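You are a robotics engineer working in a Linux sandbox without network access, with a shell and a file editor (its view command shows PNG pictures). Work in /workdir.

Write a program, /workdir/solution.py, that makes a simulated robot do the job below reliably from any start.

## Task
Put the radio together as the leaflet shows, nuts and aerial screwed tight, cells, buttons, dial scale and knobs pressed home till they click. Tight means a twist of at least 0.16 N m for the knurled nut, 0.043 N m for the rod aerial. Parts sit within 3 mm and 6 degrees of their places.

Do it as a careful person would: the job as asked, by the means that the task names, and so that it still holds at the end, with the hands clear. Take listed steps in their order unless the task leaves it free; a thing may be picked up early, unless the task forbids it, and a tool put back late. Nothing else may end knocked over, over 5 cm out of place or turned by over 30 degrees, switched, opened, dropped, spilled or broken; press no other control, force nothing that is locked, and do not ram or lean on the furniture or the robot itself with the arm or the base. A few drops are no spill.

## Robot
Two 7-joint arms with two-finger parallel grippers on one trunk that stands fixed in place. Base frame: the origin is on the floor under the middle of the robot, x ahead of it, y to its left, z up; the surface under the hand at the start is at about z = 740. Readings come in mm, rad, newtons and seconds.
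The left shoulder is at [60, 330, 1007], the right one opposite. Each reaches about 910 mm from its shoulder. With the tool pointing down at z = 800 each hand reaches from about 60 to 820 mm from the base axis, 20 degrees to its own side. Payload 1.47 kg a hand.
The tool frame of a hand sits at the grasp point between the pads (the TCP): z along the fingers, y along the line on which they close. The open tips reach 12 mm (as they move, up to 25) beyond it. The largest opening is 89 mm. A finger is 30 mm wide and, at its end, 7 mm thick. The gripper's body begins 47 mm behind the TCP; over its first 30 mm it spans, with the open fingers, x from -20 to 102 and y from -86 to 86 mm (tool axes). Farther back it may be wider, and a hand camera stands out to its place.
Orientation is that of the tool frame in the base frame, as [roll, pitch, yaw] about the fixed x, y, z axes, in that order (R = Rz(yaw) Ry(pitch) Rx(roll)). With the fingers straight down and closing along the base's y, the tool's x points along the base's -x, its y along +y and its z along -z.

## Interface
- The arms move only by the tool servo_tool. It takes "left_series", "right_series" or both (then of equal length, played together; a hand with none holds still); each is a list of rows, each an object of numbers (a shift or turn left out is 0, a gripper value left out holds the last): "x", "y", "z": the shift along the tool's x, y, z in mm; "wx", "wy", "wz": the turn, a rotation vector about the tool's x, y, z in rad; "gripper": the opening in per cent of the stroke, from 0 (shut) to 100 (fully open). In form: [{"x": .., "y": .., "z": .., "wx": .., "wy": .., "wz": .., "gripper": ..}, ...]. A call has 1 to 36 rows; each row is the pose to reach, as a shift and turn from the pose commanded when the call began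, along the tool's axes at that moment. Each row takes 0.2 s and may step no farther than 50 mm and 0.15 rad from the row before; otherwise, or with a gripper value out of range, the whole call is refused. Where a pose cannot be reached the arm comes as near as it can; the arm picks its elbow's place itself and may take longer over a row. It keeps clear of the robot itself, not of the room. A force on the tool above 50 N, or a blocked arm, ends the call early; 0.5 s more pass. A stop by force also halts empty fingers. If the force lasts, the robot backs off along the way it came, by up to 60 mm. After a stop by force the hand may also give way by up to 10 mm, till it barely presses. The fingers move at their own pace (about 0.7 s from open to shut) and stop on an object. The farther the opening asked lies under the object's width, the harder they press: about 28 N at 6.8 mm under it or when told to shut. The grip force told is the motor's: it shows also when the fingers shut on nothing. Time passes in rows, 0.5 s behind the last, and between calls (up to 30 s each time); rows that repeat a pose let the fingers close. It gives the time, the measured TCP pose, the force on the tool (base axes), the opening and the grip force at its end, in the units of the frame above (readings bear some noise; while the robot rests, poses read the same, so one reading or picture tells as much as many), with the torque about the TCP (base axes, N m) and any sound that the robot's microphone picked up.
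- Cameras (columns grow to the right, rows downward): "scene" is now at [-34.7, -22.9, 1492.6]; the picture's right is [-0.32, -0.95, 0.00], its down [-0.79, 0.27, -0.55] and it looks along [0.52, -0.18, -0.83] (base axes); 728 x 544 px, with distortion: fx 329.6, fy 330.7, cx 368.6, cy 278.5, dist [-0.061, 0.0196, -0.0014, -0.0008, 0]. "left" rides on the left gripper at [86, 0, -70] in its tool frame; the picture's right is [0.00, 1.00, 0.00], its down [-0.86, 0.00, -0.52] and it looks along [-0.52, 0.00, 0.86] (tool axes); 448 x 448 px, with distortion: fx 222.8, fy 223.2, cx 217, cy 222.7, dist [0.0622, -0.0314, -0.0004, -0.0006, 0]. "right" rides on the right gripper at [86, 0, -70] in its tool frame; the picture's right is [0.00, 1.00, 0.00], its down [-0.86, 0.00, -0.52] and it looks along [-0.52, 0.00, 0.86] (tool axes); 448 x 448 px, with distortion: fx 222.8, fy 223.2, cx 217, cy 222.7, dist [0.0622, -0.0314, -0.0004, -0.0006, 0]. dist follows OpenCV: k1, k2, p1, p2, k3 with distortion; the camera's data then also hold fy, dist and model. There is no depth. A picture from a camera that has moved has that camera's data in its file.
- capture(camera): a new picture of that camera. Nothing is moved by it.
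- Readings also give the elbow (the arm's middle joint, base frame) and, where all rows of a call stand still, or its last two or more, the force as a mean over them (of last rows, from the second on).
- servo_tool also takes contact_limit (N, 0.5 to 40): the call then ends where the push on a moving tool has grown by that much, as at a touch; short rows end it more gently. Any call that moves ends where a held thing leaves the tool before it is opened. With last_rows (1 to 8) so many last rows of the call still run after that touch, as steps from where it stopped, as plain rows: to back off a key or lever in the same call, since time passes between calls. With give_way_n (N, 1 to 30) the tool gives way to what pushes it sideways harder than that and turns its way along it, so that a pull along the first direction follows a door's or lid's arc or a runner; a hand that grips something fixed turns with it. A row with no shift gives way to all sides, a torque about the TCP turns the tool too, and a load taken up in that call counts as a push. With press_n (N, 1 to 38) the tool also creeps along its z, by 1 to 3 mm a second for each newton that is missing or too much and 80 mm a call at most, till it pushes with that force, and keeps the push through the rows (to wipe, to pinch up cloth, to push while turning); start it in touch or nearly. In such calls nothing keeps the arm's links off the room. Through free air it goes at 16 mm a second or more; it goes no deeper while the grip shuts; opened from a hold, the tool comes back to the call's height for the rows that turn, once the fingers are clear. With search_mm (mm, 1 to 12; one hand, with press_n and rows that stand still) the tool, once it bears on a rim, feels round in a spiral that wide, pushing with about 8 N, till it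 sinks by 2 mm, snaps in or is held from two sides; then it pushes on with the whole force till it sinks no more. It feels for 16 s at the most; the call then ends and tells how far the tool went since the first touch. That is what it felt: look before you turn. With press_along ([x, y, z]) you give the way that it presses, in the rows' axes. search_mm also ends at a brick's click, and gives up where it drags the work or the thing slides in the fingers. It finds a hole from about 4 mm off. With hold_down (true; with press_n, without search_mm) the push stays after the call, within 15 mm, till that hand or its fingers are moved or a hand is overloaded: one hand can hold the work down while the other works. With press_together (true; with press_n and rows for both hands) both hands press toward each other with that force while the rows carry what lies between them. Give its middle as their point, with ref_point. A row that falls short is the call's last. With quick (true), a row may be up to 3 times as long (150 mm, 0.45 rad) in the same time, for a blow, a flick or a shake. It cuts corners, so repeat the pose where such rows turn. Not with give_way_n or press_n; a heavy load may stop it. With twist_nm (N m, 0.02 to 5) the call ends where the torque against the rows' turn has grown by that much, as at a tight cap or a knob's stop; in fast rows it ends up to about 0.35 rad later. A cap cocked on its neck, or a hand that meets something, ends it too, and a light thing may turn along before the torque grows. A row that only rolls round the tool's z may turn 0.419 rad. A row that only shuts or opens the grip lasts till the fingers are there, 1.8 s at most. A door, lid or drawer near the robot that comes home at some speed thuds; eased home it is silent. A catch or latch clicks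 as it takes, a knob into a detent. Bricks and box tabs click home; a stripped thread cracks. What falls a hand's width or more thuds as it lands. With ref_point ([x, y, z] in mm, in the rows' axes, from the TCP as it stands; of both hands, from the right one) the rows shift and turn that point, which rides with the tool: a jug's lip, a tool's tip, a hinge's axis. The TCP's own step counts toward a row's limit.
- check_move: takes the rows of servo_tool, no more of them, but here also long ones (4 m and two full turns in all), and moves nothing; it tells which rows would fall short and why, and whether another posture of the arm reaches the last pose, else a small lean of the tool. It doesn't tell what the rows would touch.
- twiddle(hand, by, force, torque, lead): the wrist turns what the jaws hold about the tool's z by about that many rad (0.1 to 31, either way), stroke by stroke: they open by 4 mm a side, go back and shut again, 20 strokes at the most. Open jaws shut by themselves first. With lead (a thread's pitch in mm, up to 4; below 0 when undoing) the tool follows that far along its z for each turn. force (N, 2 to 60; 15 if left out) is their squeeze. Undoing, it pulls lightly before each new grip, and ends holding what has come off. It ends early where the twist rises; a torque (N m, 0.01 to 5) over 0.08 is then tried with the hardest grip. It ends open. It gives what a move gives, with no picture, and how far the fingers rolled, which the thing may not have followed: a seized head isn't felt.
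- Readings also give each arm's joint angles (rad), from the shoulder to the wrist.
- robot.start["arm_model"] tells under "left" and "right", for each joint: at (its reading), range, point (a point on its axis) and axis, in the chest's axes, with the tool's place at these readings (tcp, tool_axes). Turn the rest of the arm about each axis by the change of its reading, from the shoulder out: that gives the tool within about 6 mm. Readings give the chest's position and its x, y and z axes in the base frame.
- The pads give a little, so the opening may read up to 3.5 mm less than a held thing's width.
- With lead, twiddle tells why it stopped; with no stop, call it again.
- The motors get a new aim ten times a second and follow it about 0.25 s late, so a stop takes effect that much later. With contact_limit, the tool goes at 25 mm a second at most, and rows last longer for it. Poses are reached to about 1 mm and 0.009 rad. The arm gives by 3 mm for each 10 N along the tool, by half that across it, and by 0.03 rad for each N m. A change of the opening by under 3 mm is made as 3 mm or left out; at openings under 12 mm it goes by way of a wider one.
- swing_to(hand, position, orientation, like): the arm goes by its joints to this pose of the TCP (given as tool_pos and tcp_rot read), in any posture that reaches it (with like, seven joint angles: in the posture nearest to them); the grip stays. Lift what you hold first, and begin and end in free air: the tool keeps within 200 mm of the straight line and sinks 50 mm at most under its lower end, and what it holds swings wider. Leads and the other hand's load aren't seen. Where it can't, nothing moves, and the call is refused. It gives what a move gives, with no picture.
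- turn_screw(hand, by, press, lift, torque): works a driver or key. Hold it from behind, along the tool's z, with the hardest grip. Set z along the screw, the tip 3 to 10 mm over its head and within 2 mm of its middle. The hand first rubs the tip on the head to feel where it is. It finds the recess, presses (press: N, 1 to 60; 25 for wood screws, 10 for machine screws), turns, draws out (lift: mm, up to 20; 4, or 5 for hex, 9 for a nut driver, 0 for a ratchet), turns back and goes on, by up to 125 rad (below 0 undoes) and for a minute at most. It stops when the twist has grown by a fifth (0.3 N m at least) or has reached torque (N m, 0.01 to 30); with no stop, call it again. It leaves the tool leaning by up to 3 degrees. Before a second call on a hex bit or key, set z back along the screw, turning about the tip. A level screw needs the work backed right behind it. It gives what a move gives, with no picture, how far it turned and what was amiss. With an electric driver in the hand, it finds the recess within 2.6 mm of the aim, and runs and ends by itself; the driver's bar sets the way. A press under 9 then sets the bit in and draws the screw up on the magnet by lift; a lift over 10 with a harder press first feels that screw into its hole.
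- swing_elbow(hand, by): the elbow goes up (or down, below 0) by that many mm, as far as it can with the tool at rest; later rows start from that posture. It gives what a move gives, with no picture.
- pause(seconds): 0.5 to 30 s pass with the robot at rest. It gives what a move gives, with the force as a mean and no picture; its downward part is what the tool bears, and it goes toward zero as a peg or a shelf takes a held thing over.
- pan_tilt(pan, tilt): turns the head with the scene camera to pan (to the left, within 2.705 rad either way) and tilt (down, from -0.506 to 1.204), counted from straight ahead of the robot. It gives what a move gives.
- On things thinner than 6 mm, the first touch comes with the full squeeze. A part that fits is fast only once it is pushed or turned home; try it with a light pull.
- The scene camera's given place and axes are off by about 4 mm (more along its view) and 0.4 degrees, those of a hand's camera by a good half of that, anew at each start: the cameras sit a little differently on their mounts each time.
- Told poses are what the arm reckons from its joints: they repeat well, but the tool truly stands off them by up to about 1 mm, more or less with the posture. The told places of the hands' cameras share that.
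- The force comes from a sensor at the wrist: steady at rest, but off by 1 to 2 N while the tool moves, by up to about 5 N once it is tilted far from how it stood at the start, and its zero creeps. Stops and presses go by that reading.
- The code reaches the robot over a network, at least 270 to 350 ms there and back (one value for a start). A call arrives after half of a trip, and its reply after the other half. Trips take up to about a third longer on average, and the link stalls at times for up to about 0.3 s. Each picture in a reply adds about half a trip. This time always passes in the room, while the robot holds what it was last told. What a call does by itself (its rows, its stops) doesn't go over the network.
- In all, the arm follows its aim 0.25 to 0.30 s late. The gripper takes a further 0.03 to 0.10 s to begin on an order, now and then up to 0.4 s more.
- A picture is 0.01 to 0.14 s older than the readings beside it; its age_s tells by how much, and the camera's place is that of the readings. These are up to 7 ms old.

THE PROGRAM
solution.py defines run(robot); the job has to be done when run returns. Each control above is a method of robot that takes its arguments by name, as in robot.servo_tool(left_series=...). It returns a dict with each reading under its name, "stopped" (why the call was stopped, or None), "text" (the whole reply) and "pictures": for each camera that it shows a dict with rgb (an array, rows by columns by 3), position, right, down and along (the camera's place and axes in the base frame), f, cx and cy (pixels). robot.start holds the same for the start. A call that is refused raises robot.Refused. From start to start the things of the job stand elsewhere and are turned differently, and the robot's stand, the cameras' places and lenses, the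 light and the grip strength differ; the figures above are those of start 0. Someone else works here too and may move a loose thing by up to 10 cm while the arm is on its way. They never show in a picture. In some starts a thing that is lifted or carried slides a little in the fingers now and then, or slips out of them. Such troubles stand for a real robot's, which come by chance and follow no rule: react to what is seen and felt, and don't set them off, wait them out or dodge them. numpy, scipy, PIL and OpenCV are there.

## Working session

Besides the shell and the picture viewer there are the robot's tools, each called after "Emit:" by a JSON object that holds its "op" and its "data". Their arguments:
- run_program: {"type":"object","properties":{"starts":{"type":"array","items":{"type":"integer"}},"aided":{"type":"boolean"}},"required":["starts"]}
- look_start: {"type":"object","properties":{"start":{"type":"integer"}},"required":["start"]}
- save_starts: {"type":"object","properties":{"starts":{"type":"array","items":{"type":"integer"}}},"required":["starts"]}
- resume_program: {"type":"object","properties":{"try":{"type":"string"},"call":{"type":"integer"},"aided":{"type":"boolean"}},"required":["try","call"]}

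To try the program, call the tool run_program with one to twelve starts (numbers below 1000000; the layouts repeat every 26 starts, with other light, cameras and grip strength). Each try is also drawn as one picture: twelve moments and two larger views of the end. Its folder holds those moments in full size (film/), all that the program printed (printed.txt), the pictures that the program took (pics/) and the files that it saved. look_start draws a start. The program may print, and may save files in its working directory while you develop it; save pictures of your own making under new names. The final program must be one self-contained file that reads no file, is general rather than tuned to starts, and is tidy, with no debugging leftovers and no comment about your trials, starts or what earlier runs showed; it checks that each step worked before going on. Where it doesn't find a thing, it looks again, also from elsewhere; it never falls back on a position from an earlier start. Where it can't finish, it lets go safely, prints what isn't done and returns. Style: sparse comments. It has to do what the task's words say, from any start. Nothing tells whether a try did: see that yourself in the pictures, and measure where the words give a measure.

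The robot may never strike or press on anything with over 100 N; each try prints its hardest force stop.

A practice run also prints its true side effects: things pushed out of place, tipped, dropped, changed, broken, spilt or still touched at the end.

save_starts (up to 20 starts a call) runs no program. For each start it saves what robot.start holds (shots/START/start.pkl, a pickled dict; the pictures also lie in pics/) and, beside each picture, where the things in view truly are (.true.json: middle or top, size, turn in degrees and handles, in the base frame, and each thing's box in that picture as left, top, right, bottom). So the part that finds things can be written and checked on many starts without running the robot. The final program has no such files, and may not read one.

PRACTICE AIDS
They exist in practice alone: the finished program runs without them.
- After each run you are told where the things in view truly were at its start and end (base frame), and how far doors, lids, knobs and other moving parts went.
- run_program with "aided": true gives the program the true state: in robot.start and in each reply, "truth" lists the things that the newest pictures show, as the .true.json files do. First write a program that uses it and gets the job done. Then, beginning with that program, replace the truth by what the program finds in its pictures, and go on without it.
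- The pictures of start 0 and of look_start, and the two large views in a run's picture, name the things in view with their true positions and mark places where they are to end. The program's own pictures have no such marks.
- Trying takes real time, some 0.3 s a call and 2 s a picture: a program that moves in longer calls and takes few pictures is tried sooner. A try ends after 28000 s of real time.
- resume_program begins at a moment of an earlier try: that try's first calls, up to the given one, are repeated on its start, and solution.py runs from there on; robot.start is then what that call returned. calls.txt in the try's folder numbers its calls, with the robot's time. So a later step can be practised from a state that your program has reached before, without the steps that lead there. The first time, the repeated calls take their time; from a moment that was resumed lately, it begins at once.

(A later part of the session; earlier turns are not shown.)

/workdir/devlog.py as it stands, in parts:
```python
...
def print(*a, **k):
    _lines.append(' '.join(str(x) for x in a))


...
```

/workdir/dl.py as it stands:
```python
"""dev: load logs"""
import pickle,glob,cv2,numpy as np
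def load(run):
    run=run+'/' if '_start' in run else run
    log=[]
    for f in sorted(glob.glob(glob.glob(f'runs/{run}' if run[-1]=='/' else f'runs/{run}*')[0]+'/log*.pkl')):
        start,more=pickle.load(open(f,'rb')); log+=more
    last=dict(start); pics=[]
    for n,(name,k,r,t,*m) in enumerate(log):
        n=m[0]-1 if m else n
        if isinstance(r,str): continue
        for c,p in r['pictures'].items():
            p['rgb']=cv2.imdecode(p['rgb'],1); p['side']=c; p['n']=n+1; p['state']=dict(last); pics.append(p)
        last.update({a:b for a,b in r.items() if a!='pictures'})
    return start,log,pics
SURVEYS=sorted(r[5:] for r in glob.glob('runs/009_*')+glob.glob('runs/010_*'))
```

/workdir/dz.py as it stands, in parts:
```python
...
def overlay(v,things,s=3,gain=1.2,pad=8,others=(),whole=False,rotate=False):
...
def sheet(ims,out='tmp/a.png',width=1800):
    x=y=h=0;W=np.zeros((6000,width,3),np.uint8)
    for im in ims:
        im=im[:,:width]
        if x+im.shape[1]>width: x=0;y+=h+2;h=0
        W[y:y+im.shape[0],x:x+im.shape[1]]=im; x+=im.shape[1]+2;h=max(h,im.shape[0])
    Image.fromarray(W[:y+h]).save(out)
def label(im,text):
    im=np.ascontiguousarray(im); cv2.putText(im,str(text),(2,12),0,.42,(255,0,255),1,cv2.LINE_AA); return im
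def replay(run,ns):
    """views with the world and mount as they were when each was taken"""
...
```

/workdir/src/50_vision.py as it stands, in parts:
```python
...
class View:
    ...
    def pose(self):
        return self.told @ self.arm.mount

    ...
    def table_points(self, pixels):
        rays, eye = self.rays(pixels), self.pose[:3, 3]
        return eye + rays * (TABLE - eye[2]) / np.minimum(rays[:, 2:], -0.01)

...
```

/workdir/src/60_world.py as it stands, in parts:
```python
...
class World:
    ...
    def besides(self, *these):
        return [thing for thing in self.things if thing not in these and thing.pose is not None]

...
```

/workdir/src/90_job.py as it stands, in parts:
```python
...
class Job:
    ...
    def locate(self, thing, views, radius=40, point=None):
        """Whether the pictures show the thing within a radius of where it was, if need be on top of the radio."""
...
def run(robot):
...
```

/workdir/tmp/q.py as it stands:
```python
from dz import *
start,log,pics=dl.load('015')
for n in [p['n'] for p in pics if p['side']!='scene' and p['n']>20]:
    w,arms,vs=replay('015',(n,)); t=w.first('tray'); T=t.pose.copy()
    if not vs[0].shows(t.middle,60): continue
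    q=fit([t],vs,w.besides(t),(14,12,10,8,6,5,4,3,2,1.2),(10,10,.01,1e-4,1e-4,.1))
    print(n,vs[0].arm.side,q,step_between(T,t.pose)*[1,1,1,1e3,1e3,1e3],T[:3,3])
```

```bash
cd /workdir && sed -n 251,600p src/90_job.py
```

```text
        """Places on the table with their costs, roomy ones that the hands reach well first."""
        spots = np.array([(x, y, TABLE) for x in range(270, 710, 30) for y in range(-780, 300, 30)], float)
        cost = np.maximum(70 + thing.shape.radius - self.world.room(spots, thing), 0) / 15 + np.linalg.norm(spots[:, :2] - (400, -150), axis=1) / 300
        for hand in hands:
            cost += np.minimum(hand.solve([tool_pose(spot + 40 * Z) for spot in spots])[1], 20)
        return [(cost[k], spots[k]) for k in np.argsort(cost)]

    def set_down(self, hand):
        """Puts the held part on the table, if it can be so that the next grip takes it to its place."""
        thing = hand.held
        step = next(step for step in self.steps if step.thing is thing)
        seatings, ways = self.seatings(step), ways_down(thing, hand.grip)
        if not ways:
            return
        _, way, rest = ways[0]
        options = [(cost, pose(spot) @ yaw) for cost, spot in self.free_spots(thing, self.hands if thing.kind in PASSED else {hand, self.right})[:40] for yaw in spins(Z, 12)]
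        costs = hand.solve([T @ way @ inv(hand.grip) for _, T in options])[1] + [cost for cost, _ in options]
        chosen, held = None, hand.held
        spots = (options[k][1] for k in np.argsort(costs)[:np.isfinite(costs).sum()])
        for spot in itertools.islice((T for T in spots if self.world.room(apply(T @ rest, thing.shape.face[:200]), thing).min() > 12), 40):
            if hand.clearance([shifted(spot @ way @ inv(hand.grip), Z * height) for height in (8, 30)], hand.width + 16, limit=6) > 4:
                chosen = spot if chosen is None else chosen
                hand.held, thing.pose = None, spot @ rest
                useful = self.first_hold(step, thing.pose, seatings)
                hand.held, thing.pose = held, hand.tool @ hand.grip
                if useful:
                    chosen = spot
                    break
        if chosen is None:
            raise Trouble(f'there is no room to put the {thing.kind} down')
        target = chosen @ way @ inv(hand.grip)
        hand.go(shifted(target, Z * 30))
        hand.glide(shifted(target, Z * 14))
        hand.touch(shifted(target, -1.0 * Z), 2.5, 2)
        hand.let_go(hand.width + 16)
        thing.pose = chosen @ rest
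        hand.glide(shifted(hand.aim, Z * (thing.shape.radius + 25)))

    def hand_over(self, step, seatings):
        """The left hand turns the part in the air, and the right one takes it from there."""
        left, right, thing = self.left, self.right, step.thing
        givers = [tool_pose((450, y, 960), azimuth, pitch) @ turn(Z, roll) @ pose(-apply(left.grip, thing.shape.middle))
                  for y in (-40, -160) for azimuth in range(-150, 1, 30) for pitch in (40, 60, 80, 95) for roll in (0, 90, 180, 270)]
        ways = meetings(step, seatings, left.grip, left.width)
        options = [(cost + strain, T, hold, S) for T, strain in zip(givers, left.solve(givers)[1]) if np.isfinite(strain)
                   for cost, hold, S in ways if leaning(T @ left.grip @ S @ hold) < 105]
        takers = [T @ left.grip @ S @ hold for _, T, hold, S in options]
        costs = [option[0] for option in options] + sum(right.solve([T @ pose(offset) for T in takers])[1] for offset in ((0, 0, 0), (-40, 0, -100))) / 2 if options else []
        if not np.isfinite(costs).any():
            raise Trouble(f'the hands cannot pass the {thing.kind} between them')
        _, giver, hold, S = options[np.argmin(costs)]
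        print('  meet', costs.min(), giver[:3, 3], giver[:3, 2], giver[:3, 0], takers[np.argmin(costs)][:3, [2, 0]].T.ravel())  # dev
        right.rest()
        left.go(giver)
        thing.pose, left.grip = thing.pose @ S, left.grip @ S
        right.open_to(step.width + 18)
        views, over = self.look_over(right, thing, thing.pose @ hold, -(thing.pose @ hold)[:3, 2])
        left.check_load(left.call('pause', seconds=0.5))
        before = thing.pose
        quality = fit([thing], views, left.body(), (10, 8, 6, 5, 4, 3, 2, 1.5, 1.2), (4, 4, 4, 0.05, 0.05, 0.05))[0]
        print('  passed', quality, step_between(before, thing.pose) * [1, 1, 1, 1e3, 1e3, 1e3])  # dev
        if thing.kind in BOARDS:
            thing.pose = board_way(thing, views, thing.pose)
            if gap(thing.pose, before)[1] > 90:
                left.grip = inv(left.tool) @ thing.pose
                right.rest()
                raise Trouble(f'the {thing.kind} is held at the wrong end')
        taken = Hold(0, right, thing.pose @ hold, thing.pose, step.width, step.width + 18)
        right.glide(taken.tool @ pose((12 - over) * Z))
        try:
            if right.touch(taken.tool, 5) > 2.5:
                raise Trouble(f'the right hand met something on the way to the {thing.kind}')
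            right.close_on(thing, taken)
        except Trouble:
            right.open_to(taken.opening)
            right.glide(taken.tool @ pose(-over * Z))
            right.rest()
            raise
        left.let_go(left.width + 16)
        left.glide(left.aim @ pose(-60 * Z))
        left.rest()
        thing.pose = right.tool @ right.grip

    def take(self, step):
        """Gets the step's part into the right hand."""
        thing, seatings = step.thing, self.seatings(step)
        if not seatings:
            raise Trouble(f'the place of the {thing.kind} is out of reach')
        for _ in range(6):
            if thing.pose is None:
                self.hunt(thing)
            if thing.kind == 'cabinet' and thing.pose[2, 2] > 0.9:
                self.check_front(thing)
            hand = self.grasp(thing, lambda near: self.first_hold(step, thing.pose, seatings, near))
            if hand:
                hand.lift()
                return self.hand_over(step, seatings) if hand is self.left else None
            if not self.fetch(step):
                self.dig_out(step)
        raise Trouble(f'the {thing.kind} cannot be held as its place asks')

    # ---- putting in

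    def place(self, step):
        """Lowers the held part into its place, trying beside the aim where it stops short; returns whether it is surely down."""
        hand, thing, base = self.right, step.thing, self.world.first(step.base)
        seats = [step.seat @ S for S in step.turns]
        seat = seats[np.argmin(hand.solve([base.pose @ T @ inv(hand.grip) for T in seats])[1])]

        def target(height):
            return base.pose @ pose(Z * height) @ seat @ inv(hand.grip)

        high = max(step.entry + 22, TABLE + 128 - apply(base.pose @ seat, thing.shape.corners)[:, 2].min())
        hand.go(target(high) @ pose(-step.back * X))
        view = hand.look()
        self.sight_load(hand, view)
        self.sight_radio(base, [view])
        hand.go(target(high - 5))
        over = step.entry + 6
        if (short := hand.touch(target(over), 4)) > 2:
            if short > 9:
                raise Trouble(f'the {thing.kind} met something over its place')
            over += short + 6
            hand.glide(target(over))
        for count, (dx, dy) in enumerate(PROBES):
            view = hand.look()
            self.sight_load(hand, view)
            if not step.back:
                self.sight_radio(base, [view])
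            hand.creep(shifted(target(over - 3), hand.aim[:3, :3] @ (dx, dy, 0)))
            print('  at entry', dx, dy, step_between(target(over - 3), hand.tool) @ np.kron(np.eye(2), base.pose[:3, :3]) * [1, 1, 1, 1e3, 1e3, 1e3])  # dev
            weight = hand.force[2]
            short = hand.touch(shifted(hand.aim, Z * (step.short + 1.5 - over)), 5, 2) - 1.5
            print('  down', round(short, 1), step_between(target(step.short), hand.tool) @ np.kron(np.eye(2), base.pose[:3, :3]) * [1, 1, 1, 1e3, 1e3, 1e3], hand.force)  # dev
            if short < max(LEEWAY.get(thing.kind, 1.5), 0.35 * count):
                return short < 1.5
            stopped = hand.aim
            hand.glide(shifted(stopped, 3 * Z))
            if hand.force[2] < weight - 1.8:
                print('  jammed')  # dev
                hand.glide(stopped)
                return False
            hand.glide(shifted(stopped, Z * max(4, over - step.short - short)), step=5)
        raise Trouble(f'the {thing.kind} does not go in')

    def check_front(self, thing):
        """Looks at one of the cabinet's long sides to tell its front from its back."""
        for target, sight in self.right.viewpoints(thing.middle, 220, (-15, 50), [thing]):
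            if abs(sight @ thing.pose[:3, 1]) > 0.42:
                views = [self.right.look(target)]
                if self.locate(thing, views, 120) and facing(thing, views) > 0.03:
                    return
        raise Trouble(f'the front of the {thing.kind} cannot be made out')

    def release(self, step):
        hand = self.right
        hand.let_go(step.width + step.play)
        self.mount(step)
        way = upward(hand.aim) if step.kind != 'cell' else Z
        hand.glide(shifted(hand.aim, way * 8), shifted(hand.aim, way * max(30, TABLE + 150 - hand.aim[2, 3])), step=20)

    def mount(self, step):
        step.thing.pose, step.thing.mounted = self.world.first(step.base).pose @ step.seat, True

    def insert(self, step):
        """Puts the held part in and makes it fast; returns whether it is home."""
        clicks, down = self.right.clicks, self.place(step)
        step.turned, step.urged = 0, False
        home = self.screw(step) if step.finish == 'screw' else down if step.finish == 'set' else self.right.clicks > clicks
        self.release(step)
        if not home and step.finish != 'screw':
            home = self.press(step)
        return home and (step.finish != 'set' or self.inspect(step))

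    def urge(self, step):
        """Makes a part fast that already stands in its place; returns whether it is home."""
        step.urged = True
        if step.finish != 'screw':
            self.mount(step)
            return self.press(step)
        seatings = self.seatings(step)
        if not self.grasp(step.thing, lambda near: self.first_hold(step, step.thing.pose, seatings, near) if self.in_place(step) else None):
            return False
        home = self.screw(step)
        self.release(step)
        return home

    def in_place(self, step):
        """Whether the part, as last seen, is in its place or stands right over it."""
        if step.thing.pose is None or step.thing is self.right.held:
            return False
        seat = self.world.first(step.base).pose @ step.seat
        misses = [step_between(seat, step.thing.pose @ S) for S in SYMMETRY.get(step.kind, [np.eye(4)])]
        return any(np.linalg.norm(miss[:2]) < 3.5 and miss[2] < step.entry + 2 and np.linalg.norm(miss[3:]) < 0.2 for miss in misses)

    def fit_part(self, step):
        there = self.in_place(step)
        try:
            if there and not step.urged:
                home = self.urge(step)
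            else:
                if self.right.held is not step.thing:
                    self.take(step)
                home = self.insert(step)
        except Stuck:
            home = there
        if not home:
            raise Trouble(f'the {step.kind} is not home')
        self.mount(step)
        if step.kind == 'cabinet':
            self.world.close_up()

    def screw(self, step):
        """Runs the held part down its thread and tightens it; returns whether it took the twist."""
        hand, (lead, twist) = self.right, THREADS[step.kind]
        hand.held, stops = None, 0
        for _ in range(6):
            reply = hand.call('twiddle', hand='right', by=30, lead=lead, torque=twist)
            step.turned, stops = step.turned + abs(reply['fingers rolled']), stops + bool(reply['stopped'])
            if reply['stopped'] and (hand.width < step.width / 2 or step.turned > 28 or stops > 2):
                break
        rest = np.median([hand.call('pause', seconds=0.5)['right_wrist_torque'][2] for _ in range(3)])
        hand.servo([hand.aim] * 3, 0)
        if hand.width < step.width / 2 or step.turned < 20:
            return False
        # Bearing down keeps the radio from turning along.
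        for _ in range(12):
            felt = hand.servo([hand.aim @ turn(Z, angle) for angle in (0, 1.5, 3)], press_n=9)['right_wrist_torque'][2] - rest
            print('  twist', round(felt, 3), round(step.turned, 1))  # dev
            if felt > 1.2 * twist + 0.01:
                return True
        return False

    def press(self, step):
        """Presses on a part with shut fingers, harder and harder where it has to click; returns whether it went home."""
        hand, thing, base, clicks = self.right, step.thing, self.world.first(step.base), self.right.clicks
        hand.open_to(0)
        corners = apply(step.seat, thing.shape.corners)
        spot = np.r_[PRESS_SPOTS.get(step.kind, step.seat[:2, 3] * (0.9 if step.kind == 'cell' else 1, 1)), corners[:, 2].max()]
        targets = [base.pose @ T for T in holding(spot, 0, (0, 90, 180, 270))]
        costs = [gap(T, hand.tool)[1] / 90 - min(hand.clearance([T], ignore=[thing]), 4) for T in targets] + hand.solve(targets)[1]
        costs += hand.solve([shifted(T, 80 * Z) for T in targets])[1]
        target = targets[np.argmin(costs)]
        above = shifted(target, Z * max(25, step.entry + 8, TABLE + 150 - target[2, 3]))
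        hand.go(above)
        short = hand.touch(shifted(target, -2 * Z), 4) - 2
        print('  pressing from', short)  # dev
        for force in (18, 28, 38) if step.finish == 'press' else (8,):
            if hand.clicks == clicks and short < step.entry:
                hand.servo([hand.aim] * 3, press_n=force)
                print('  pressed', force, hand.tool[2, 3] - target[2, 3], hand.force)  # dev
        home = hand.clicks > clicks if step.finish == 'press' else hand.tool[2, 3] < target[2, 3] + 2.5
        hand.glide(above)
        return home

    def inspect(self, step):
        """Whether the part is seen in its place, from where the hand is or else from another side; a board shows only its faces."""
        hand, thing, base = self.right, step.thing, self.world.first(step.base)
        board = thing.kind in BOARDS
        sides = (T for T, sight in hand.viewpoints(thing.middle + 15 * Z, 170, (-15, 0, 50), [thing]) if not board or abs(sight @ base.pose[:3, 1]) > 0.42)
        for target in itertools.islice(itertools.chain([] if board else [None], sides), 3):
            view = hand.look(target)
            self.sight_radio(base, [view])
            seen = Thing(thing.kind, thing.pose)
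            quality = fit([seen], [view], self.world.besides(thing), (3, 2, 1.5, 1.2), (0.3, 0.3, 0.1, 0.01, 0.01, 0.005), sway=0.02)[0]
            view.cover([])  # dev
            print('  inspect', round(quality, 2), round(colour_fit(seen, [view])[0], 1), step_between(step.seat, inv(base.pose) @ seen.pose) * [1, 1, 1, 1e3, 1e3, 1e3])  # dev
            if quality > 0.3:
                return True
        return False

    # ---- the whole job

    def recover(self, step, attempt):
        """Gets back to a state from which a step can be tried again."""
        step.thing.mounted = False
        for hand in self.hands:
            if hand.held and (hand is self.left or hand.askew or hand.held is not step.thing or attempt % 2 == 0):
                hand.go(shifted(hand.aim, Z * max(10, TABLE + 180 - hand.aim[2, 3])))
                self.set_down(hand)
        base = self.world.first('panel' if self.world.first('panel').mounted else 'chassis')
        if not base.quality:
            *_, views = self.right.look_round(base.middle, 300, 2, self.world.besides())
            self.sight_radio(base, views)
        if base.kind == step.base:
            step.thing.seat = base.pose @ step.seat
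        if not self.right.held:
            self.hunt(step.thing, attempt % 4 == 0)

    def persist(self, action, step):
        self.world.failures.clear()
        for attempt in range(ATTEMPTS):
            self.world.doubt = min(attempt / 2, 2)
            try:
                if attempt:
                    self.recover(step, attempt)
                return action(step)
            except Trouble as trouble:
                print(f'{step.kind}: {trouble}')
        raise Trouble(f'the {step.kind} could not be fitted')

    def assign(self):
        """Gives each step a part of its kind, those near the chassis first."""
        chassis = self.world.first('chassis')
        things = sorted(self.world.things, key=lambda thing: np.inf if thing.pose is None else np.linalg.norm(thing.middle - chassis.middle))
        for step in self.steps:
            step.thing = next(thing for thing in things if thing.kind == step.kind)
            things.remove(step.thing)

    def prepare(self):
        self.survey()
        self.calibrate()
        self.assign()
        for step in self.steps:
            if step.base == 'panel' or step.kind == 'panel':
                self.persist(self.make_room, step)

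    def do(self, step):
        self.persist(self.fit_part, step)
        step.done = True

    def withdraw(self):
        """Puts down what the hands still hold and takes them out of the way."""
        for hand in self.hands:
            try:
                if hand.held:
                    self.set_down(hand)
                hand.rest()
            except Trouble as trouble:
                print(trouble)


def run(robot):
    job = Job(robot)
    try:
        job.prepare()
        for step in job.steps:
            job.do(step)
    except Trouble as trouble:
        print(trouble)
    job.withdraw()
    missing = [step.kind for step in job.steps if not step.done]
    print('Not done: ' + ', '.join(missing) if missing else 'The radio is put together.')
```

```bash
cd /workdir && cat q.py && cat dz.py && cat t6.py && cat loc.py && cat build.py && cat devlog.py && ls runs | tail -30
```

```text
from dz import *
ims=[]
for run in ('028_start13','028_start19','028_start22'):
    start,log,pics=dl.load(run); job=Job(FakeRobot(start)); w=job.world; vs=[]; t0=time.time()
    for p in pics[:12]:
        a=getattr(job,p['side']); a.read(p['state']); v=View(a,p); v.n=p['n']; vs.append(v)
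    job.overview=lambda:vs; job.survey(); L=w.first('leaflet'); print(time.time()-t0,L.pose[:3,3],[k for k in truth(int(run[9:])) if 'leafl' in k[0]],L.middle)
    for v in vs:
        if v.n in [x.n for x in sorted(vs,key=lambda v:-unit(L.middle-v.pose[:3,3])@v.pose[:3,2])[:4]]: ims.append(label(overlay(v,[L],1,whole=True),v.n))
sheet(ims)
import resource; print(resource.getrusage(0).ru_maxrss//1024)
"""dev: load the sources and logs"""
import time,json,sys,glob,pickle
for _f in sorted(glob.glob('src/*.py')): exec(compile(open(_f).read(),_f,'exec'))
import dl
from PIL import Image
np.set_printoptions(precision=2,suppress=True,linewidth=200)
class FakeRobot:
    class Refused(Exception): pass
    def __init__(s,start): s.start=start
def views_of(run,sel=None):
    start,log,pics=dl.load(run); r=FakeRobot(start); arms={s:Arm(r,s) for s in ('left','right')}; vs=[]
    for p in pics[:sel]:
        if p['side']=='scene': continue
        a=arms[p['side']]; a.read(p['state']); v=View(a,p); v.n=p['n']; vs.append(v)
    return arms,vs
NAMES={'radio chassis':'chassis','transformer':'transformer','square speaker':'speaker','amplifier board':'amplifier','tuner board':'tuner','ferrite rod':'rod','radio cabinet':'cabinet','control panel':'panel','carrying handle':'handle','radio cell':'cell','knurled nut':'nut','red band button':'red button','yellow band button':'yellow button','blue band button':'blue button'}
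def truth(s):
    out=[]
    for c in ('scene','right','left'):
        for t in json.load(open(f'shots/{s%26}/pics/000_{c}.true.json'))['things']:
            k=(NAMES.get(t['name'],t['name']),tuple(t['centre']),t['yaw'],t['tilt'])
            if k not in out: out.append(k)
    return out
def truth_things(s,flat=True):
    out=[]
    for kind,c,yaw,tilt in truth(s):
        if flat and abs(tilt-(90 if kind=='speaker' else 0))>3.5: continue
        th=Thing(kind); R=turn(Z,yaw); th.pose=pose(c)@R@pose(-th.shape.middle); out.append(th)
    return out
def overlay(v,things,s=3,gain=1.2,pad=8,others=(),whole=False,rotate=False):
    u=[v.project(apply(t.pose,t.shape.edge[v.visible_edges(t.shape,t.pose,[o for o in (*things,*others) if o is not t])])) for t in things]
    u=np.concatenate(u) if u else np.zeros((0,2))
    if whole or not len(u): a,b=np.array([0,0]),np.array([448,400])
    else: a=np.maximum(u.min(0).astype(int)-pad,0); b=np.minimum(u.max(0).astype(int)+pad,448)
    if s>20: s=s/max(b-a)
    im=cv2.resize(v.rgb[a[1]:b[1],a[0]:b[0]],None,fx=s,fy=s,interpolation=cv2.INTER_CUBIC); im=np.clip(im*gain,0,255).astype(np.uint8)
    for q in ((u-a+.5)*s-.5): cv2.circle(im,tuple(np.round(q*16).astype(int).tolist()),int(min(12,4+3*s)),(0,255,255),-1,cv2.LINE_AA,4)
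    return im[::-1,::-1] if rotate else im
def sheet(ims,out='tmp/a.png',width=1800):
    x=y=h=0;W=np.zeros((6000,width,3),np.uint8)
    for im in ims:
        im=im[:,:width]
        if x+im.shape[1]>width: x=0;y+=h+2;h=0
        W[y:y+im.shape[0],x:x+im.shape[1]]=im; x+=im.shape[1]+2;h=max(h,im.shape[0])
    Image.fromarray(W[:y+h]).save(out)
def label(im,text):
    im=np.ascontiguousarray(im); cv2.putText(im,str(text),(2,12),0,.42,(255,0,255),1,cv2.LINE_AA); return im
def replay(run,ns):
    """views with the world and mount as they were when each was taken"""
    start,log,pics=dl.load(run); r=FakeRobot(start); w=World(); arms={s:Hand(r,s,w) for s in('left','right')}; vs=[]
    arms['left'].other,arms['right'].other=arms['right'],arms['left']
    for p in pics:
        a=arms[p['side']]
        if p['n'] in ns or a.cast is None:
            a.read(p['state']); v=View(a,p); v.n=p['n']
            if p['n'] in ns:
                vs.append(v); a.mount=p['mount']
                for t,(k,T,m) in zip(w.things,p['things']): t.pose,t.mounted=T,m
                if w.things[0].pose is not None: w.table=w.things[0].pose[:2,3]+(36,-263)
                if w.things[2].mounted and w.things[2].pose is None: w.things[4].shape=shape_of('case')
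    return w,arms,vs
def restore(run,key):
    start,states=pickle.load(open(f'runs/{run}/states.pkl','rb')); s=states[key]; job=Job(FakeRobot(start)); things=job.world.things; job.world.table=s['table']
    for th,(_,T,m,q) in zip(things,s['things']): th.pose,th.mounted,th.quality=T,m,q
    if job.world.first('cabinet').mounted: job.world.first('chassis').shape=shape_of('case')
    for st,k in zip(job.steps,s['steps']): st.thing=things[k]
    for h in job.hands: h.__dict__.update(s['hands'][h.side]); h.held=None if h.held is None else things[h.held]; h.read(s['last'])
    return job
"""offline survey on logged runs: t6.py run..."""
from dz import *
ims=[]
for run in sys.argv[1:]:
    s=int(run.split('start')[1]); start,log,pics=dl.load(run); job=Job(FakeRobot(start)); w=job.world; vs=[]; tr=truth(s); t0=time.time(); out=[]
    for p in pics[:int(__import__("os").environ.get("NV",10))]:
        a=getattr(job,p['side']); a.read(p['state']); v=View(a,p); v.n=p['n']; vs.append(v)
    job.overview=lambda:vs; import dz; dz.print=lambda *a:None; job.survey(); del dz.print
    for th in w.things:
        if th.pose is None: out.append(th.kind+' NONE'); continue
        e=min([np.linalg.norm(th.middle-k[1]) for k in tr if k[0]==th.kind]+[1e9]); yaw=''
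        if th.kind in('chassis','panel','cabinet'):
            d=(heading(th.pose[:3,0])-[k[2] for k in tr if k[0]==th.kind][0]+180)%360-180
            if abs(d)>3: yaw=f' YAW{d:.0f}'
        if th.quality<.36 and th.kind!='leaflet' or 10<e<1e8 or yaw: out.append(f"{th.kind} {th.quality:.2f} "+(f'e{e:.0f}' if e<1e8 else str(th.middle.round()))+yaw)
    L=w.first('leaflet'); print(s,round(time.time()-t0),'table',(w.table-w.first('tray').middle[:2]).round(),'leaflet',(L.middle[:2]-w.table).round(),round(heading(L.pose[:3,0])),round(L.quality,2),' | '.join(out),flush=True)
    v=max(vs,key=lambda v:unit(L.middle-v.pose[:3,3])@v.pose[:3,2]); ims.append(label(overlay(v,[L],.66,whole=True),s))
    pickle.dump(([(t.kind,t.pose) for t in w.things],w.table),open(f'tmp/world_{s}.pkl','wb'))
sheet(ims,'tmp/a.png' if s%2 else 'tmp/b.png')
"""loc.py run kind n,n,.. [size]: redo a locate offline and draw it"""
from dz import *
ims=[]
for spec in sys.argv[2:]:
    kind,ns=spec.split(':'); ns=tuple(map(int,ns.split(',')))
    w,arms,vs=replay(sys.argv[1],ns); c=[t for t in w.besides() if t.kind.startswith(kind) and not t.mounted] or [t for t in w.besides() if t.kind.startswith(kind)]
    t=min(c,key=lambda t:np.linalg.norm(t.middle-vs[-1].tool[:3,3])); T=t.pose
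    for v in vs: v.cover(w.besides(t))
    ok=w.find(t,vs,around(t.middle,40+t.shape.radius),GOOD,.7); print(kind,ok,round(t.quality,2),t.middle,step_between(T,t.pose)*[1,1,1,1e3,1e3,1e3])
    ims+=[label(overlay(v,[t],440,others=w.besides(t),pad=12),v.n) for v in vs]
sheet(ims)
"""build.py final | build.py [until] [run state] [experiment file]"""
import sys,glob,pickle,zlib,base64
src=''.join(open(f).read() for f in sorted(glob.glob('src/*.py')))
a=sys.argv[1:]
if a[:1]==['final']:
    src=''.join(l for l in src.splitlines(True) if not l.rstrip().endswith('# dev'))
else:
    resume=None
    if len(a)>2 and a[1]!='-':
        run=sorted(glob.glob(f'runs/{a[1]}*'))[0]
        start,states=pickle.load(open(run+'/states.pkl','rb')); s=dict(states[a[2]],start=start,step=int(a[2].split('r')[0].rstrip('h')),again='r' in a[2])
        resume=base64.b64encode(zlib.compress(pickle.dumps(s))).decode(); print('resume',run,'call',s['n'])
    src+=f'\n\nUNTIL = {a[0] if a else 99}\nRESUME = {resume!r}\n'+open('devlog.py').read()+(open(a[3]).read() if len(a)>3 else '')
open('solution.py','w').write(src); compile(src,'solution.py','exec')


# ================================================================ development harness
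import pickle as _pickle, time as _time, traceback as _tb, base64 as _b64, zlib as _zlib
np.set_printoptions(precision=2, suppress=True, linewidth=200)
_say, _lines = print, []


def print(*a, **k):
    _lines.append(' '.join(str(x) for x in a))


_KNOWN = ('clock', 'left_', 'right_', 'chest ', 'head pan')


class _Log:
    def __init__(s, robot, start, n):
        s._r, s.start, s.Refused, s.log, s.n, s.last = robot, start, robot.Refused, [], n, dict(robot.start)

    def __getattr__(s, name):
        def call(**k):
            t = _time.time(); s.n += 1
            try:
                r = getattr(s._r, name)(**k)
            except s.Refused as e:
                s.log.append((name, k, 'refused: ' + str(e), 0, s.n)); print(f'    [{s.n}] {name} REFUSED {e}'); raise
            q = {a: b for a, b in r.items() if a != 'pictures'}
            things = [(th.kind, th.pose, th.mounted) for th in JOB.world.things] if name == 'capture' and JOB else None
            q['pictures'] = {c: {**{a: (cv2.imencode('.png', b)[1] if a == 'rgb' else b) for a, b in p.items()}, 'things': things, 'mount': getattr(JOB, c).mount if JOB and c != 'scene' else None} for c, p in r.get('pictures', {}).items()}
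            s.log.append((name, k, q, _time.time() - t, s.n))
            if name == 'capture':
                print(f'    [{s.n}] capture', k['camera'])
            else:
                s.last.update(q)
                side = k.get('hand') or ('left' if 'left_series' in k else 'right')
                rows = k.get(side + '_series', [])
                extra = ' | '.join(l for l in r['text'].split('\n') if not l.startswith(_KNOWN) and 'joints allow' not in l)
                opts = {a: b for a, b in k.items() if a not in ('left_series', 'right_series', 'hand', 'position', 'orientation', 'like', 'press_along')}
                print(f'    [{s.n}] {r["clock"]} {name[:5]} {side[0]} {len(rows) or ""}', opts or '', f'g{rows[0]["gripper"] * .888:.0f}' if rows and 'gripper' in rows[0] else '',
                      r[side + '_tool_pos'], 'F', r[side + '_force'], 'w', r[side + '_gripper_width'], extra)
            return r
        return call


def _state(job):
    things = job.world.things
    return dict(n=LOG.n, table=job.world.table, things=[(t.kind, t.pose, t.mounted, t.quality) for t in things], steps=[s.thing and things.index(s.thing) for s in job.steps],
                hands={h.side: dict(mount=h.mount, cast=h.cast, eyes=h.eyes[-40:], aim=h.aim, grip=h.grip, held_width=h.held_width, held=h.held and things.index(h.held)) for h in (job.left, job.right)},
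                last={a: b for a, b in LOG.last.items() if a not in ('pictures', 'truth')})


JOB, STATES, _init, _do, _place, _run = None, {}, Job.__init__, Job.do, Job.place, run


def _new_init(self, robot):
    global JOB
    _init(self, robot); JOB = self


class _Stop(BaseException):
    pass


def _new_do(self, step):
    k = self.steps.index(step)
    STATES[str(k)] = _state(self)
    if k >= UNTIL:
        raise _Stop
    print(f'=== {k} {step.kind} at call {LOG.n}')
    return _do(self, step)


def _new_place(self, step):
    STATES.setdefault(f'{self.steps.index(step)}h', _state(self))
    return _place(self, step)


RECORDS, _look, _locate, _load, _radio = [], Hand.look, Job.locate, Job.sight_load, Job.sight_radio


def _new_look(self, target=None):
    view = _look(self, target); view.n = LOG.n
    return view


def _record(how, thing, views):
    RECORDS.append((how, JOB.world.things.index(thing), [v.n for v in views], [(t.kind, t.pose, t.mounted) for t in JOB.world.things]))


def _new_locate(self, thing, views, *a, **k):
    r = _locate(self, thing, views, *a, **k)
    if r: _record('locate', thing, views)
    return r


def _new_load(self, hand, view):
    r = _load(self, hand, view); _record('load', hand.held, [view])
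    return r


def _new_radio(self, base, views):
    r = _radio(self, base, views); _record('radio', base, views)
    return r


def _new_recover(self, step, attempt):
    STATES[f'{self.steps.index(step)}r{attempt}'] = _state(self)
    return _recover(self, step, attempt)


def _new_inspect(self, step):
    try:
        return _inspect(self, step)
    finally:
        RECORDS.append(('inspect', JOB.world.things.index(step.thing), [LOG.n], [(t.kind, t.pose, t.mounted) for t in JOB.world.things]))


_recover, Job.recover, _inspect, Job.inspect = Job.recover, _new_recover, Job.inspect, _new_inspect
Hand.look, Job.locate, Job.sight_load, Job.sight_radio = _new_look, _new_locate, _new_load, _new_radio
Job.__init__, Job.do, Job.place = _new_init, _new_do, _new_place


def run(robot):
    global LOG
    t = _time.time(); c = _time.process_time()
    saved = RESUME and _pickle.loads(_zlib.decompress(_b64.b64decode(RESUME)))
    LOG = _Log(robot, {**saved['start'], **saved['last']} if saved else robot.start, saved['n'] if saved else 0)
    try:
        if saved:
            LOG.last = dict(LOG.start); LOG.start = saved['start']
            job = Job(LOG); things = job.world.things; job.world.table = saved.get('table', np.round(saved['things'][0][1][:2, 3] + (36, -263)))
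            for th, (_, T, m, q) in zip(things, saved['things']):
                th.pose, th.mounted, th.quality = (None if T is None else pose(T[:3, 3], rot(rotvec(T[:3, :3])))), m, q
            if job.world.first('cabinet').mounted: job.world.close_up() if job.world.first('cabinet').pose is not None and not job.world.first('panel').mounted else setattr(job.world.first('chassis'), 'shape', shape_of('case'))
            for s, k in zip(job.steps, saved['steps']):
                s.thing = None if k is None else things[k]
            for s in job.steps:
                s.thing = s.thing or next(t for t in things if t.kind == s.kind and all(t is not o.thing for o in job.steps))
            for h in (job.left, job.right):
                h.__dict__.update(saved['hands'][h.side]); h.held = None if h.held is None else things[h.held]; h.read(saved['last'])
            if 'experiment' in globals():
                experiment(job)
            else:
                if saved['again']: job.recover(job.steps[saved['step']], 1)
                for step in job.steps[saved['step']:]:
                    job.do(step)
                job.withdraw()
        else:
            _run(LOG)
    except _Stop:
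        pass
    except Exception:
        print('\n'.join(l for l in _tb.format_exc().split('\n')[-14:] if '^^' not in l)); _say(_tb.format_exc()[-120:])
    finally:
        open('dev.txt', 'w').write('\n'.join(_lines) + '\n')
        _say(sum(s.done for s in JOB.steps), 'done;', ' / '.join(l[:70] for l in _lines if ': the ' in l[:20] or l.startswith('Not'))[:400], '; real', round(_time.time() - t), 'cpu', round(_time.process_time() - c), 'calls', LOG.n, 'in calls', round(sum(l[3] for l in LOG.log)))
        for k in range(0, len(LOG.log) + 1, 400):
            _pickle.dump(({a: b for a, b in LOG.start.items() if a != 'pictures'}, LOG.log[k:k + 400]), open(f'log{k // 400 or ""}.pkl', 'wb'))
        _pickle.dump(RECORDS, open('records.pkl', 'wb'))
        _pickle.dump(({a: b for a, b in LOG.start.items() if a != 'pictures'}, STATES), open('states.pkl', 'wb'))
022_start0
023_start0
024_start0
025_start0
026_start1
026_start10
026_start11
026_start12
026_start2
026_start3
026_start4
026_start5
026_start6
026_start7
026_start8
026_start9
027_start1
027_start2
027_start5
027_start6
028_start13
028_start14
028_start15
028_start16
028_start17
028_start19
028_start21
028_start22
028_start23
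028_start24
```

```bash
cd /workdir && python3 - <<'E'
import pickle
s=pickle.load(open('shots/0/start.pkl','rb')); print([k for k in s]); print(s.get('text','')[:300])
start,states=pickle.load(open('runs/028_start14/states.pkl','rb')); print('text' in start, 'text' in states['10']['last'])
E
time python3 q.py; grep -h leant runs/*/dev.txt | head -5 | cut -c1-400; df -h . | tail -1
```

```text
['stopped', 'text', 'clock', 'left_tool_pos', 'left_tcp_rot', 'left_force', 'left_wrist_torque', 'left_gripper_width', 'left_grasp_force', 'left_joint angles', 'left_elbow', 'right_tool_pos', 'right_tcp_rot', 'right_force', 'right_wrist_torque', 'right_gripper_width', 'right_grasp_force', 'right_joint angles', 'right_elbow', 'chest position', 'chest axes', 'head pan, tilt', 'pictures', 'arm_model']
clock: 0.0
left_tool_pos: [318.4, 28.7, 1138.1]
left_tcp_rot: [-3.14, 0.0, -3.142]
left_force: [0.0, 0.0, 0.0]
left_wrist_torque: [0.0, 0.0, 0.0]
left_gripper_width: 88.8
left_grasp_force: 0.1
left_joint angles: [0.777, -0.248, 0.072, 1.808, 0.019, 1.58, -2.297]
left_elbow: [41.9, 341.9, 1304.1]
rig
True True
right [ 0.11  1.08 -2.66 -2.18 -0.39 -1.32]
left [ 0.05  1.16  1.96 -0.76  2.18 -0.37]
survey tray 0.70 [620, -76, 760] | leaflet 0.00 [852, -269, 871] | cabinet 0.74 [757, -619, 784] | panel 0.70 [523, -613, 750] | chassis 0.55 [503, -333, 797] | handle 0.63 [698, -332, 758] | cell 0.75 [532, -186, 760] | cell 0.76 [750, 90, 752] | cell 0.67 [832, 15, 752] | rod 0.76 [618, 149, 746] | speaker 0.67 [434, -92, 750] | amplifier 0.41 [703, -63, 783] | tuner 0.34 [703, -138, 778] | dial scale 0.73 [584, -91, 759] | nut 0.77 [519, -481, 747] | nut 0.69 [661, -161, 755] | red button 0.56 [626, -197, 754] | blue button 0.71 [735, -119, 754] | yellow button 0.67 [705, 33, 754] | tuning knob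 0.63 [604, -491, 748] | volume knob 0.47 [417, -18, 748] | transformer 0.56 [444, 79, 751] | aerial 0.53 [708, -199, 802]
18.42789053916931 [ 777.94 -265.37  740.14] [] [ 851.62 -269.45  871.31]
right [ 1.07 -0.04  1.46 -0.97 -2.94 -1.63]
left [ 0.87 -0.34  3.67  2.62 -3.13  0.12]
survey tray 0.64 [571, -27, 760] | leaflet 0.00 [854, -230, 871] | cabinet 0.77 [768, -561, 784] | panel 0.78 [450, -624, 750] | chassis 0.57 [517, -300, 797] | handle 0.49 [394, -351, 758] | cell 0.80 [464, -166, 760] | cell 0.70 [377, -109, 752] | cell 0.74 [354, -149, 752] | rod 0.79 [735, -4, 746] | speaker 0.84 [724, 101, 750] | amplifier 0.44 [654, -13, 783] | tuner 0.46 [654, -88, 778] | dial scale 0.75 [534, -40, 760] | nut 0.78 [735, -257, 747] | nut 0.69 [685, 173, 747] | red button 0.67 [607, -170, 754] | blue button 0.69 [537, 198, 746] | yellow button 0.77 [493, -105, 754] | tuning knob 0.62 [359, -52, 748] | volume knob 0.46 [372, 142, 748] | transformer 0.61 [478, 182, 751] | aerial 0.55 [658, -148, 802]
18.875574588775635 [ 779.87 -227.76  740.21] [] [ 853.61 -230.47  871.38]
right [-0.68 -0.75 -4.32  2.59  1.61  6.86]
left [ 0.21  0.78  1.55  5.65 -1.34 -4.57]
survey tray 0.58 [572, -26, 760] | leaflet 0.00 [837, -233, 871] | cabinet 0.62 [722, -551, 784] | panel 0.61 [437, -505, 750] | chassis 0.52 [563, -285, 797] | handle 0.55 [719, -138, 758] | cell 0.73 [671, -322, 752] | cell 0.72 [300, -263, 752] | cell 0.67 [315, 2, 752] | rod 0.72 [714, 200, 746] | speaker 0.64 [843, 82, 750] | amplifier 0.41 [656, -12, 783] | tuner 0.43 [655, -88, 778] | dial scale 0.69 [536, -40, 759] | nut 0.69 [731, 90, 747] | nut 0.68 [436, -251, 747] | red button 0.70 [479, -266, 746] | blue button 0.68 [386, -230, 746] | yellow button 0.73 [480, -220, 746] | tuning knob 0.58 [498, -83, 756] | volume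 knob 0.47 [457, 47, 756] | transformer 0.44 [479, -127, 759] | aerial 0.55 [659, -148, 802]
21.30392599105835 [ 763.18 -231.15  740.07] [] [ 836.89 -232.74  871.28]
803
    [687] 1457.8 servo r 28   [192.4, -289.5, 839.5] F [1.5, 1.3, -0.5] w 68.0 the right upper arm leant on something, up to 19 N | stops so far: 1 | stopped in row 6 (right hand): the arm was blocked; the commanded pose is now the measured one
    [938] 1634.8 servo r 8   [655.0, -249.0, 810.8] F [0.1, 1.2, -0.7] w 33.5 the right forearm leant on something, up to 26 N | stops so far: 1 | stopped in row 8 (right hand): the arm was blocked (forearm on something outside); the commanded pose is now the measured one
    [939] 1637.0 servo r 6   [654.8, -249.5, 1019.0] F [-0.1, 1.3, -0.7] w 33.5 the right forearm leant on something, up to 9 N | stops so far: 1
    [580] 1043.0 servo r 3   [748.3, -277.7, 815.5] F [-1.4, -0.3, 0.8] w 40.0 the right forearm leant on something, up to 16 N
    [582] 1045.0 servo r 2   [746.9, -275.3, 864.9] F [-1.7, -0.3, 0.7] w 40.0 the right forearm leant on something, up to 17 N
/dev/vda        252G  3.4G   78G   5% /
real	1m3.539s
user	1m28.814s
sys	0m0.727s
```

View /workdir/tmp/a.png

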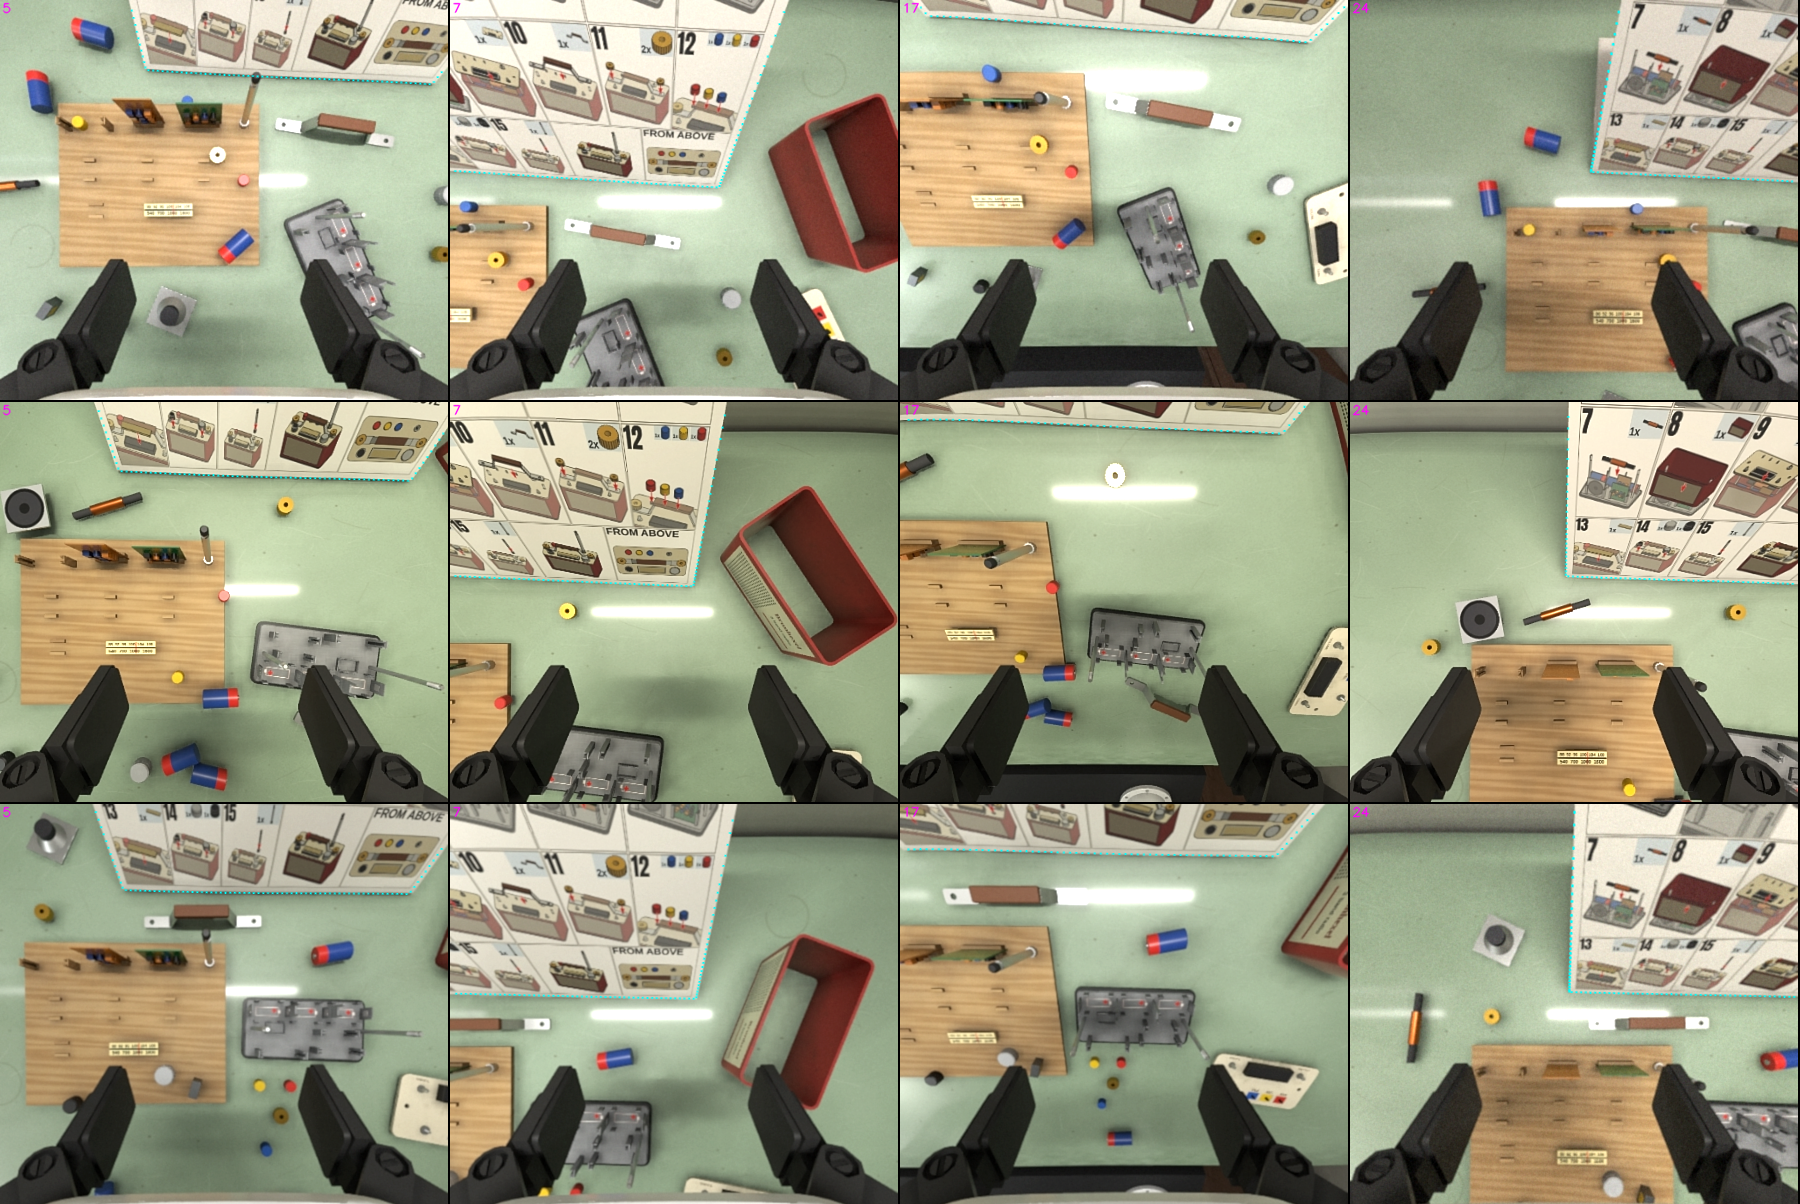

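```bash
cd /workdir && (NV=12 OMP_NUM_THREADS=1 python3 t6.py 028_start14 028_start16 028_start24 027_start2 027_start6 & NV=12 OMP_NUM_THREADS=1 python3 t6.py 028_start15 028_start17 028_start21 028_start23 027_start1 027_start5; wait) 2>&1 | cut -c1-300
```

```text
15 19 table [  24. -268.] leaflet [259.  66.] -92 0.0 
14 21 table [  30. -258.] leaflet [234.  51.] -93 0.0 cabinet 0.62 e1 YAW-180
16 20 table [  21. -260.] leaflet [234.  78.] -88 0.0 
17 20 table [  23. -243.] leaflet [244.  76.] -89 0.0 amplifier 0.34 e1
21 21 table [  26. -265.] leaflet [225.  70.] -85 0.0 amplifier 0.24 e1 | tuner 0.26 e3 | nut 0.34 e2
24 25 table [  31. -261.] leaflet [220. -43.] -99 0.0 speaker 0.56 e18
23 20 table [  28. -261.] leaflet [216.  -1.] -92 0.0 
Traceback (most recent call last):
  File "/workdir/t6.py", line 5, in <module>
    s=int(run.split('start')[1]); start,log,pics=dl.load(run); job=Job(FakeRobot(start)); w=job.world; vs=[]; tr=truth(s); t0=time.time(); out=[]
                                                 ~~~~~~~^^^^^
  File "/workdir/dl.py", line 8, in load
    last=dict(start); pics=[]
              ^^^^^
UnboundLocalError: cannot access local variable 'start' where it is not associated with a value
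2 19 table [  30. -261.] leaflet [232.  65.] -91 0.0 
6 19 table [  31. -264.] leaflet [251.  49.] -89 0.0 amplifier 0.33 e3
```

```bash
cd /workdir && cat > q.py <<'E'
from dz import *
ims=[]
def case(run,kind,ns,point=None,radius=60):
    w,arms,vs=replay(run,ns); c=[t for t in w.things if t.kind.startswith(kind) and not t.mounted]
    t=min(c,key=lambda t:1e4 if t.pose is None else np.linalg.norm(t.middle-vs[-1].tool[:3,3]))
    job=Job.__new__(Job); job.world=w
    p=point if point is not None else (t.middle if t.pose is not None else vs[-1].table_points(np.array([[224.,170]]))[0])
    ok=job.locate(t,vs,radius,np.array(p,float))
    if t.pose is not None:
        print(run,kind,ns,ok,t.pose[2,:3])
        ims.extend(label(overlay(v,[t],300,others=w.besides(t),pad=12),f'{run[9:]} {v.n} {t.quality:.2f}') for v in vs)
case('028_start13','ampl',(176,),None,150)
case('028_start13','ampl',(176,180),None,150)
case('028_start17','tuner',(276,278))
case('028_start23','ampl',(203,),None,150)
case('028_start15','ampl',(1091,1093))
case('028_start19','nut',(560,562))
case('028_start19','nut',(579,581))
case('028_start13','nut',(1113,1115))
case('028_start13','tuning',(1964,1966))
sheet(ims)
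E
python3 q.py
```

```text
  locate amplifier True 0.68 [ 759.66 -178.57  745.15] moved [  24.53 -103.35 -122.5 ] tilt 90.0 
028_start13 ampl (176,) True [-0.  1. -0.]
  locate amplifier True 0.7 [ 759.36 -178.59  745.15] moved [  24.24 -103.37 -122.5 ] tilt 90.0 
028_start13 ampl (176, 180) True [-0.  1. -0.]
  locate tuner True 0.76 [330.76 -29.83 745.15] moved [0.76 0.17 0.  ] tilt 90.0 
028_start17 tuner (276, 278) True [-0.  1. -0.]
  locate amplifier True 0.6 [680.39  15.06 766.24] moved [-13.14   9.9  -99.22] tilt 65.0 
028_start23 ampl (203,) True [-0.01 -0.91  0.42]
  locate amplifier True 0.47 [651.92 -58.36 754.81] moved [ 2.58 -1.5  -8.49] tilt 104.1 
028_start15 ampl (1091, 1093) True [ 0.08  0.97 -0.24]
  locate nut True 0.58 [ 734.91 -258.61  746.55] moved [ 0.22 -1.77  0.  ] tilt 0.0 
028_start19 nut (560, 562) True [0. 0. 1.]
  locate nut True 0.54 [ 764.64 -274.21  746.89] moved [-0.01 -0.48  0.25] tilt 180.0 
028_start19 nut (579, 581) True [-0. -0. -1.]
  locate nut True 0.42 [ 685.42 -148.25  754.55] moved [0.91 0.68 0.  ] tilt 0.0 
028_start13 nut (1113, 1115) True [-0.  0.  1.]
  locate tuning knob False
028_start13 tuning (1964, 1966) False [-1. -0. -0.]
```

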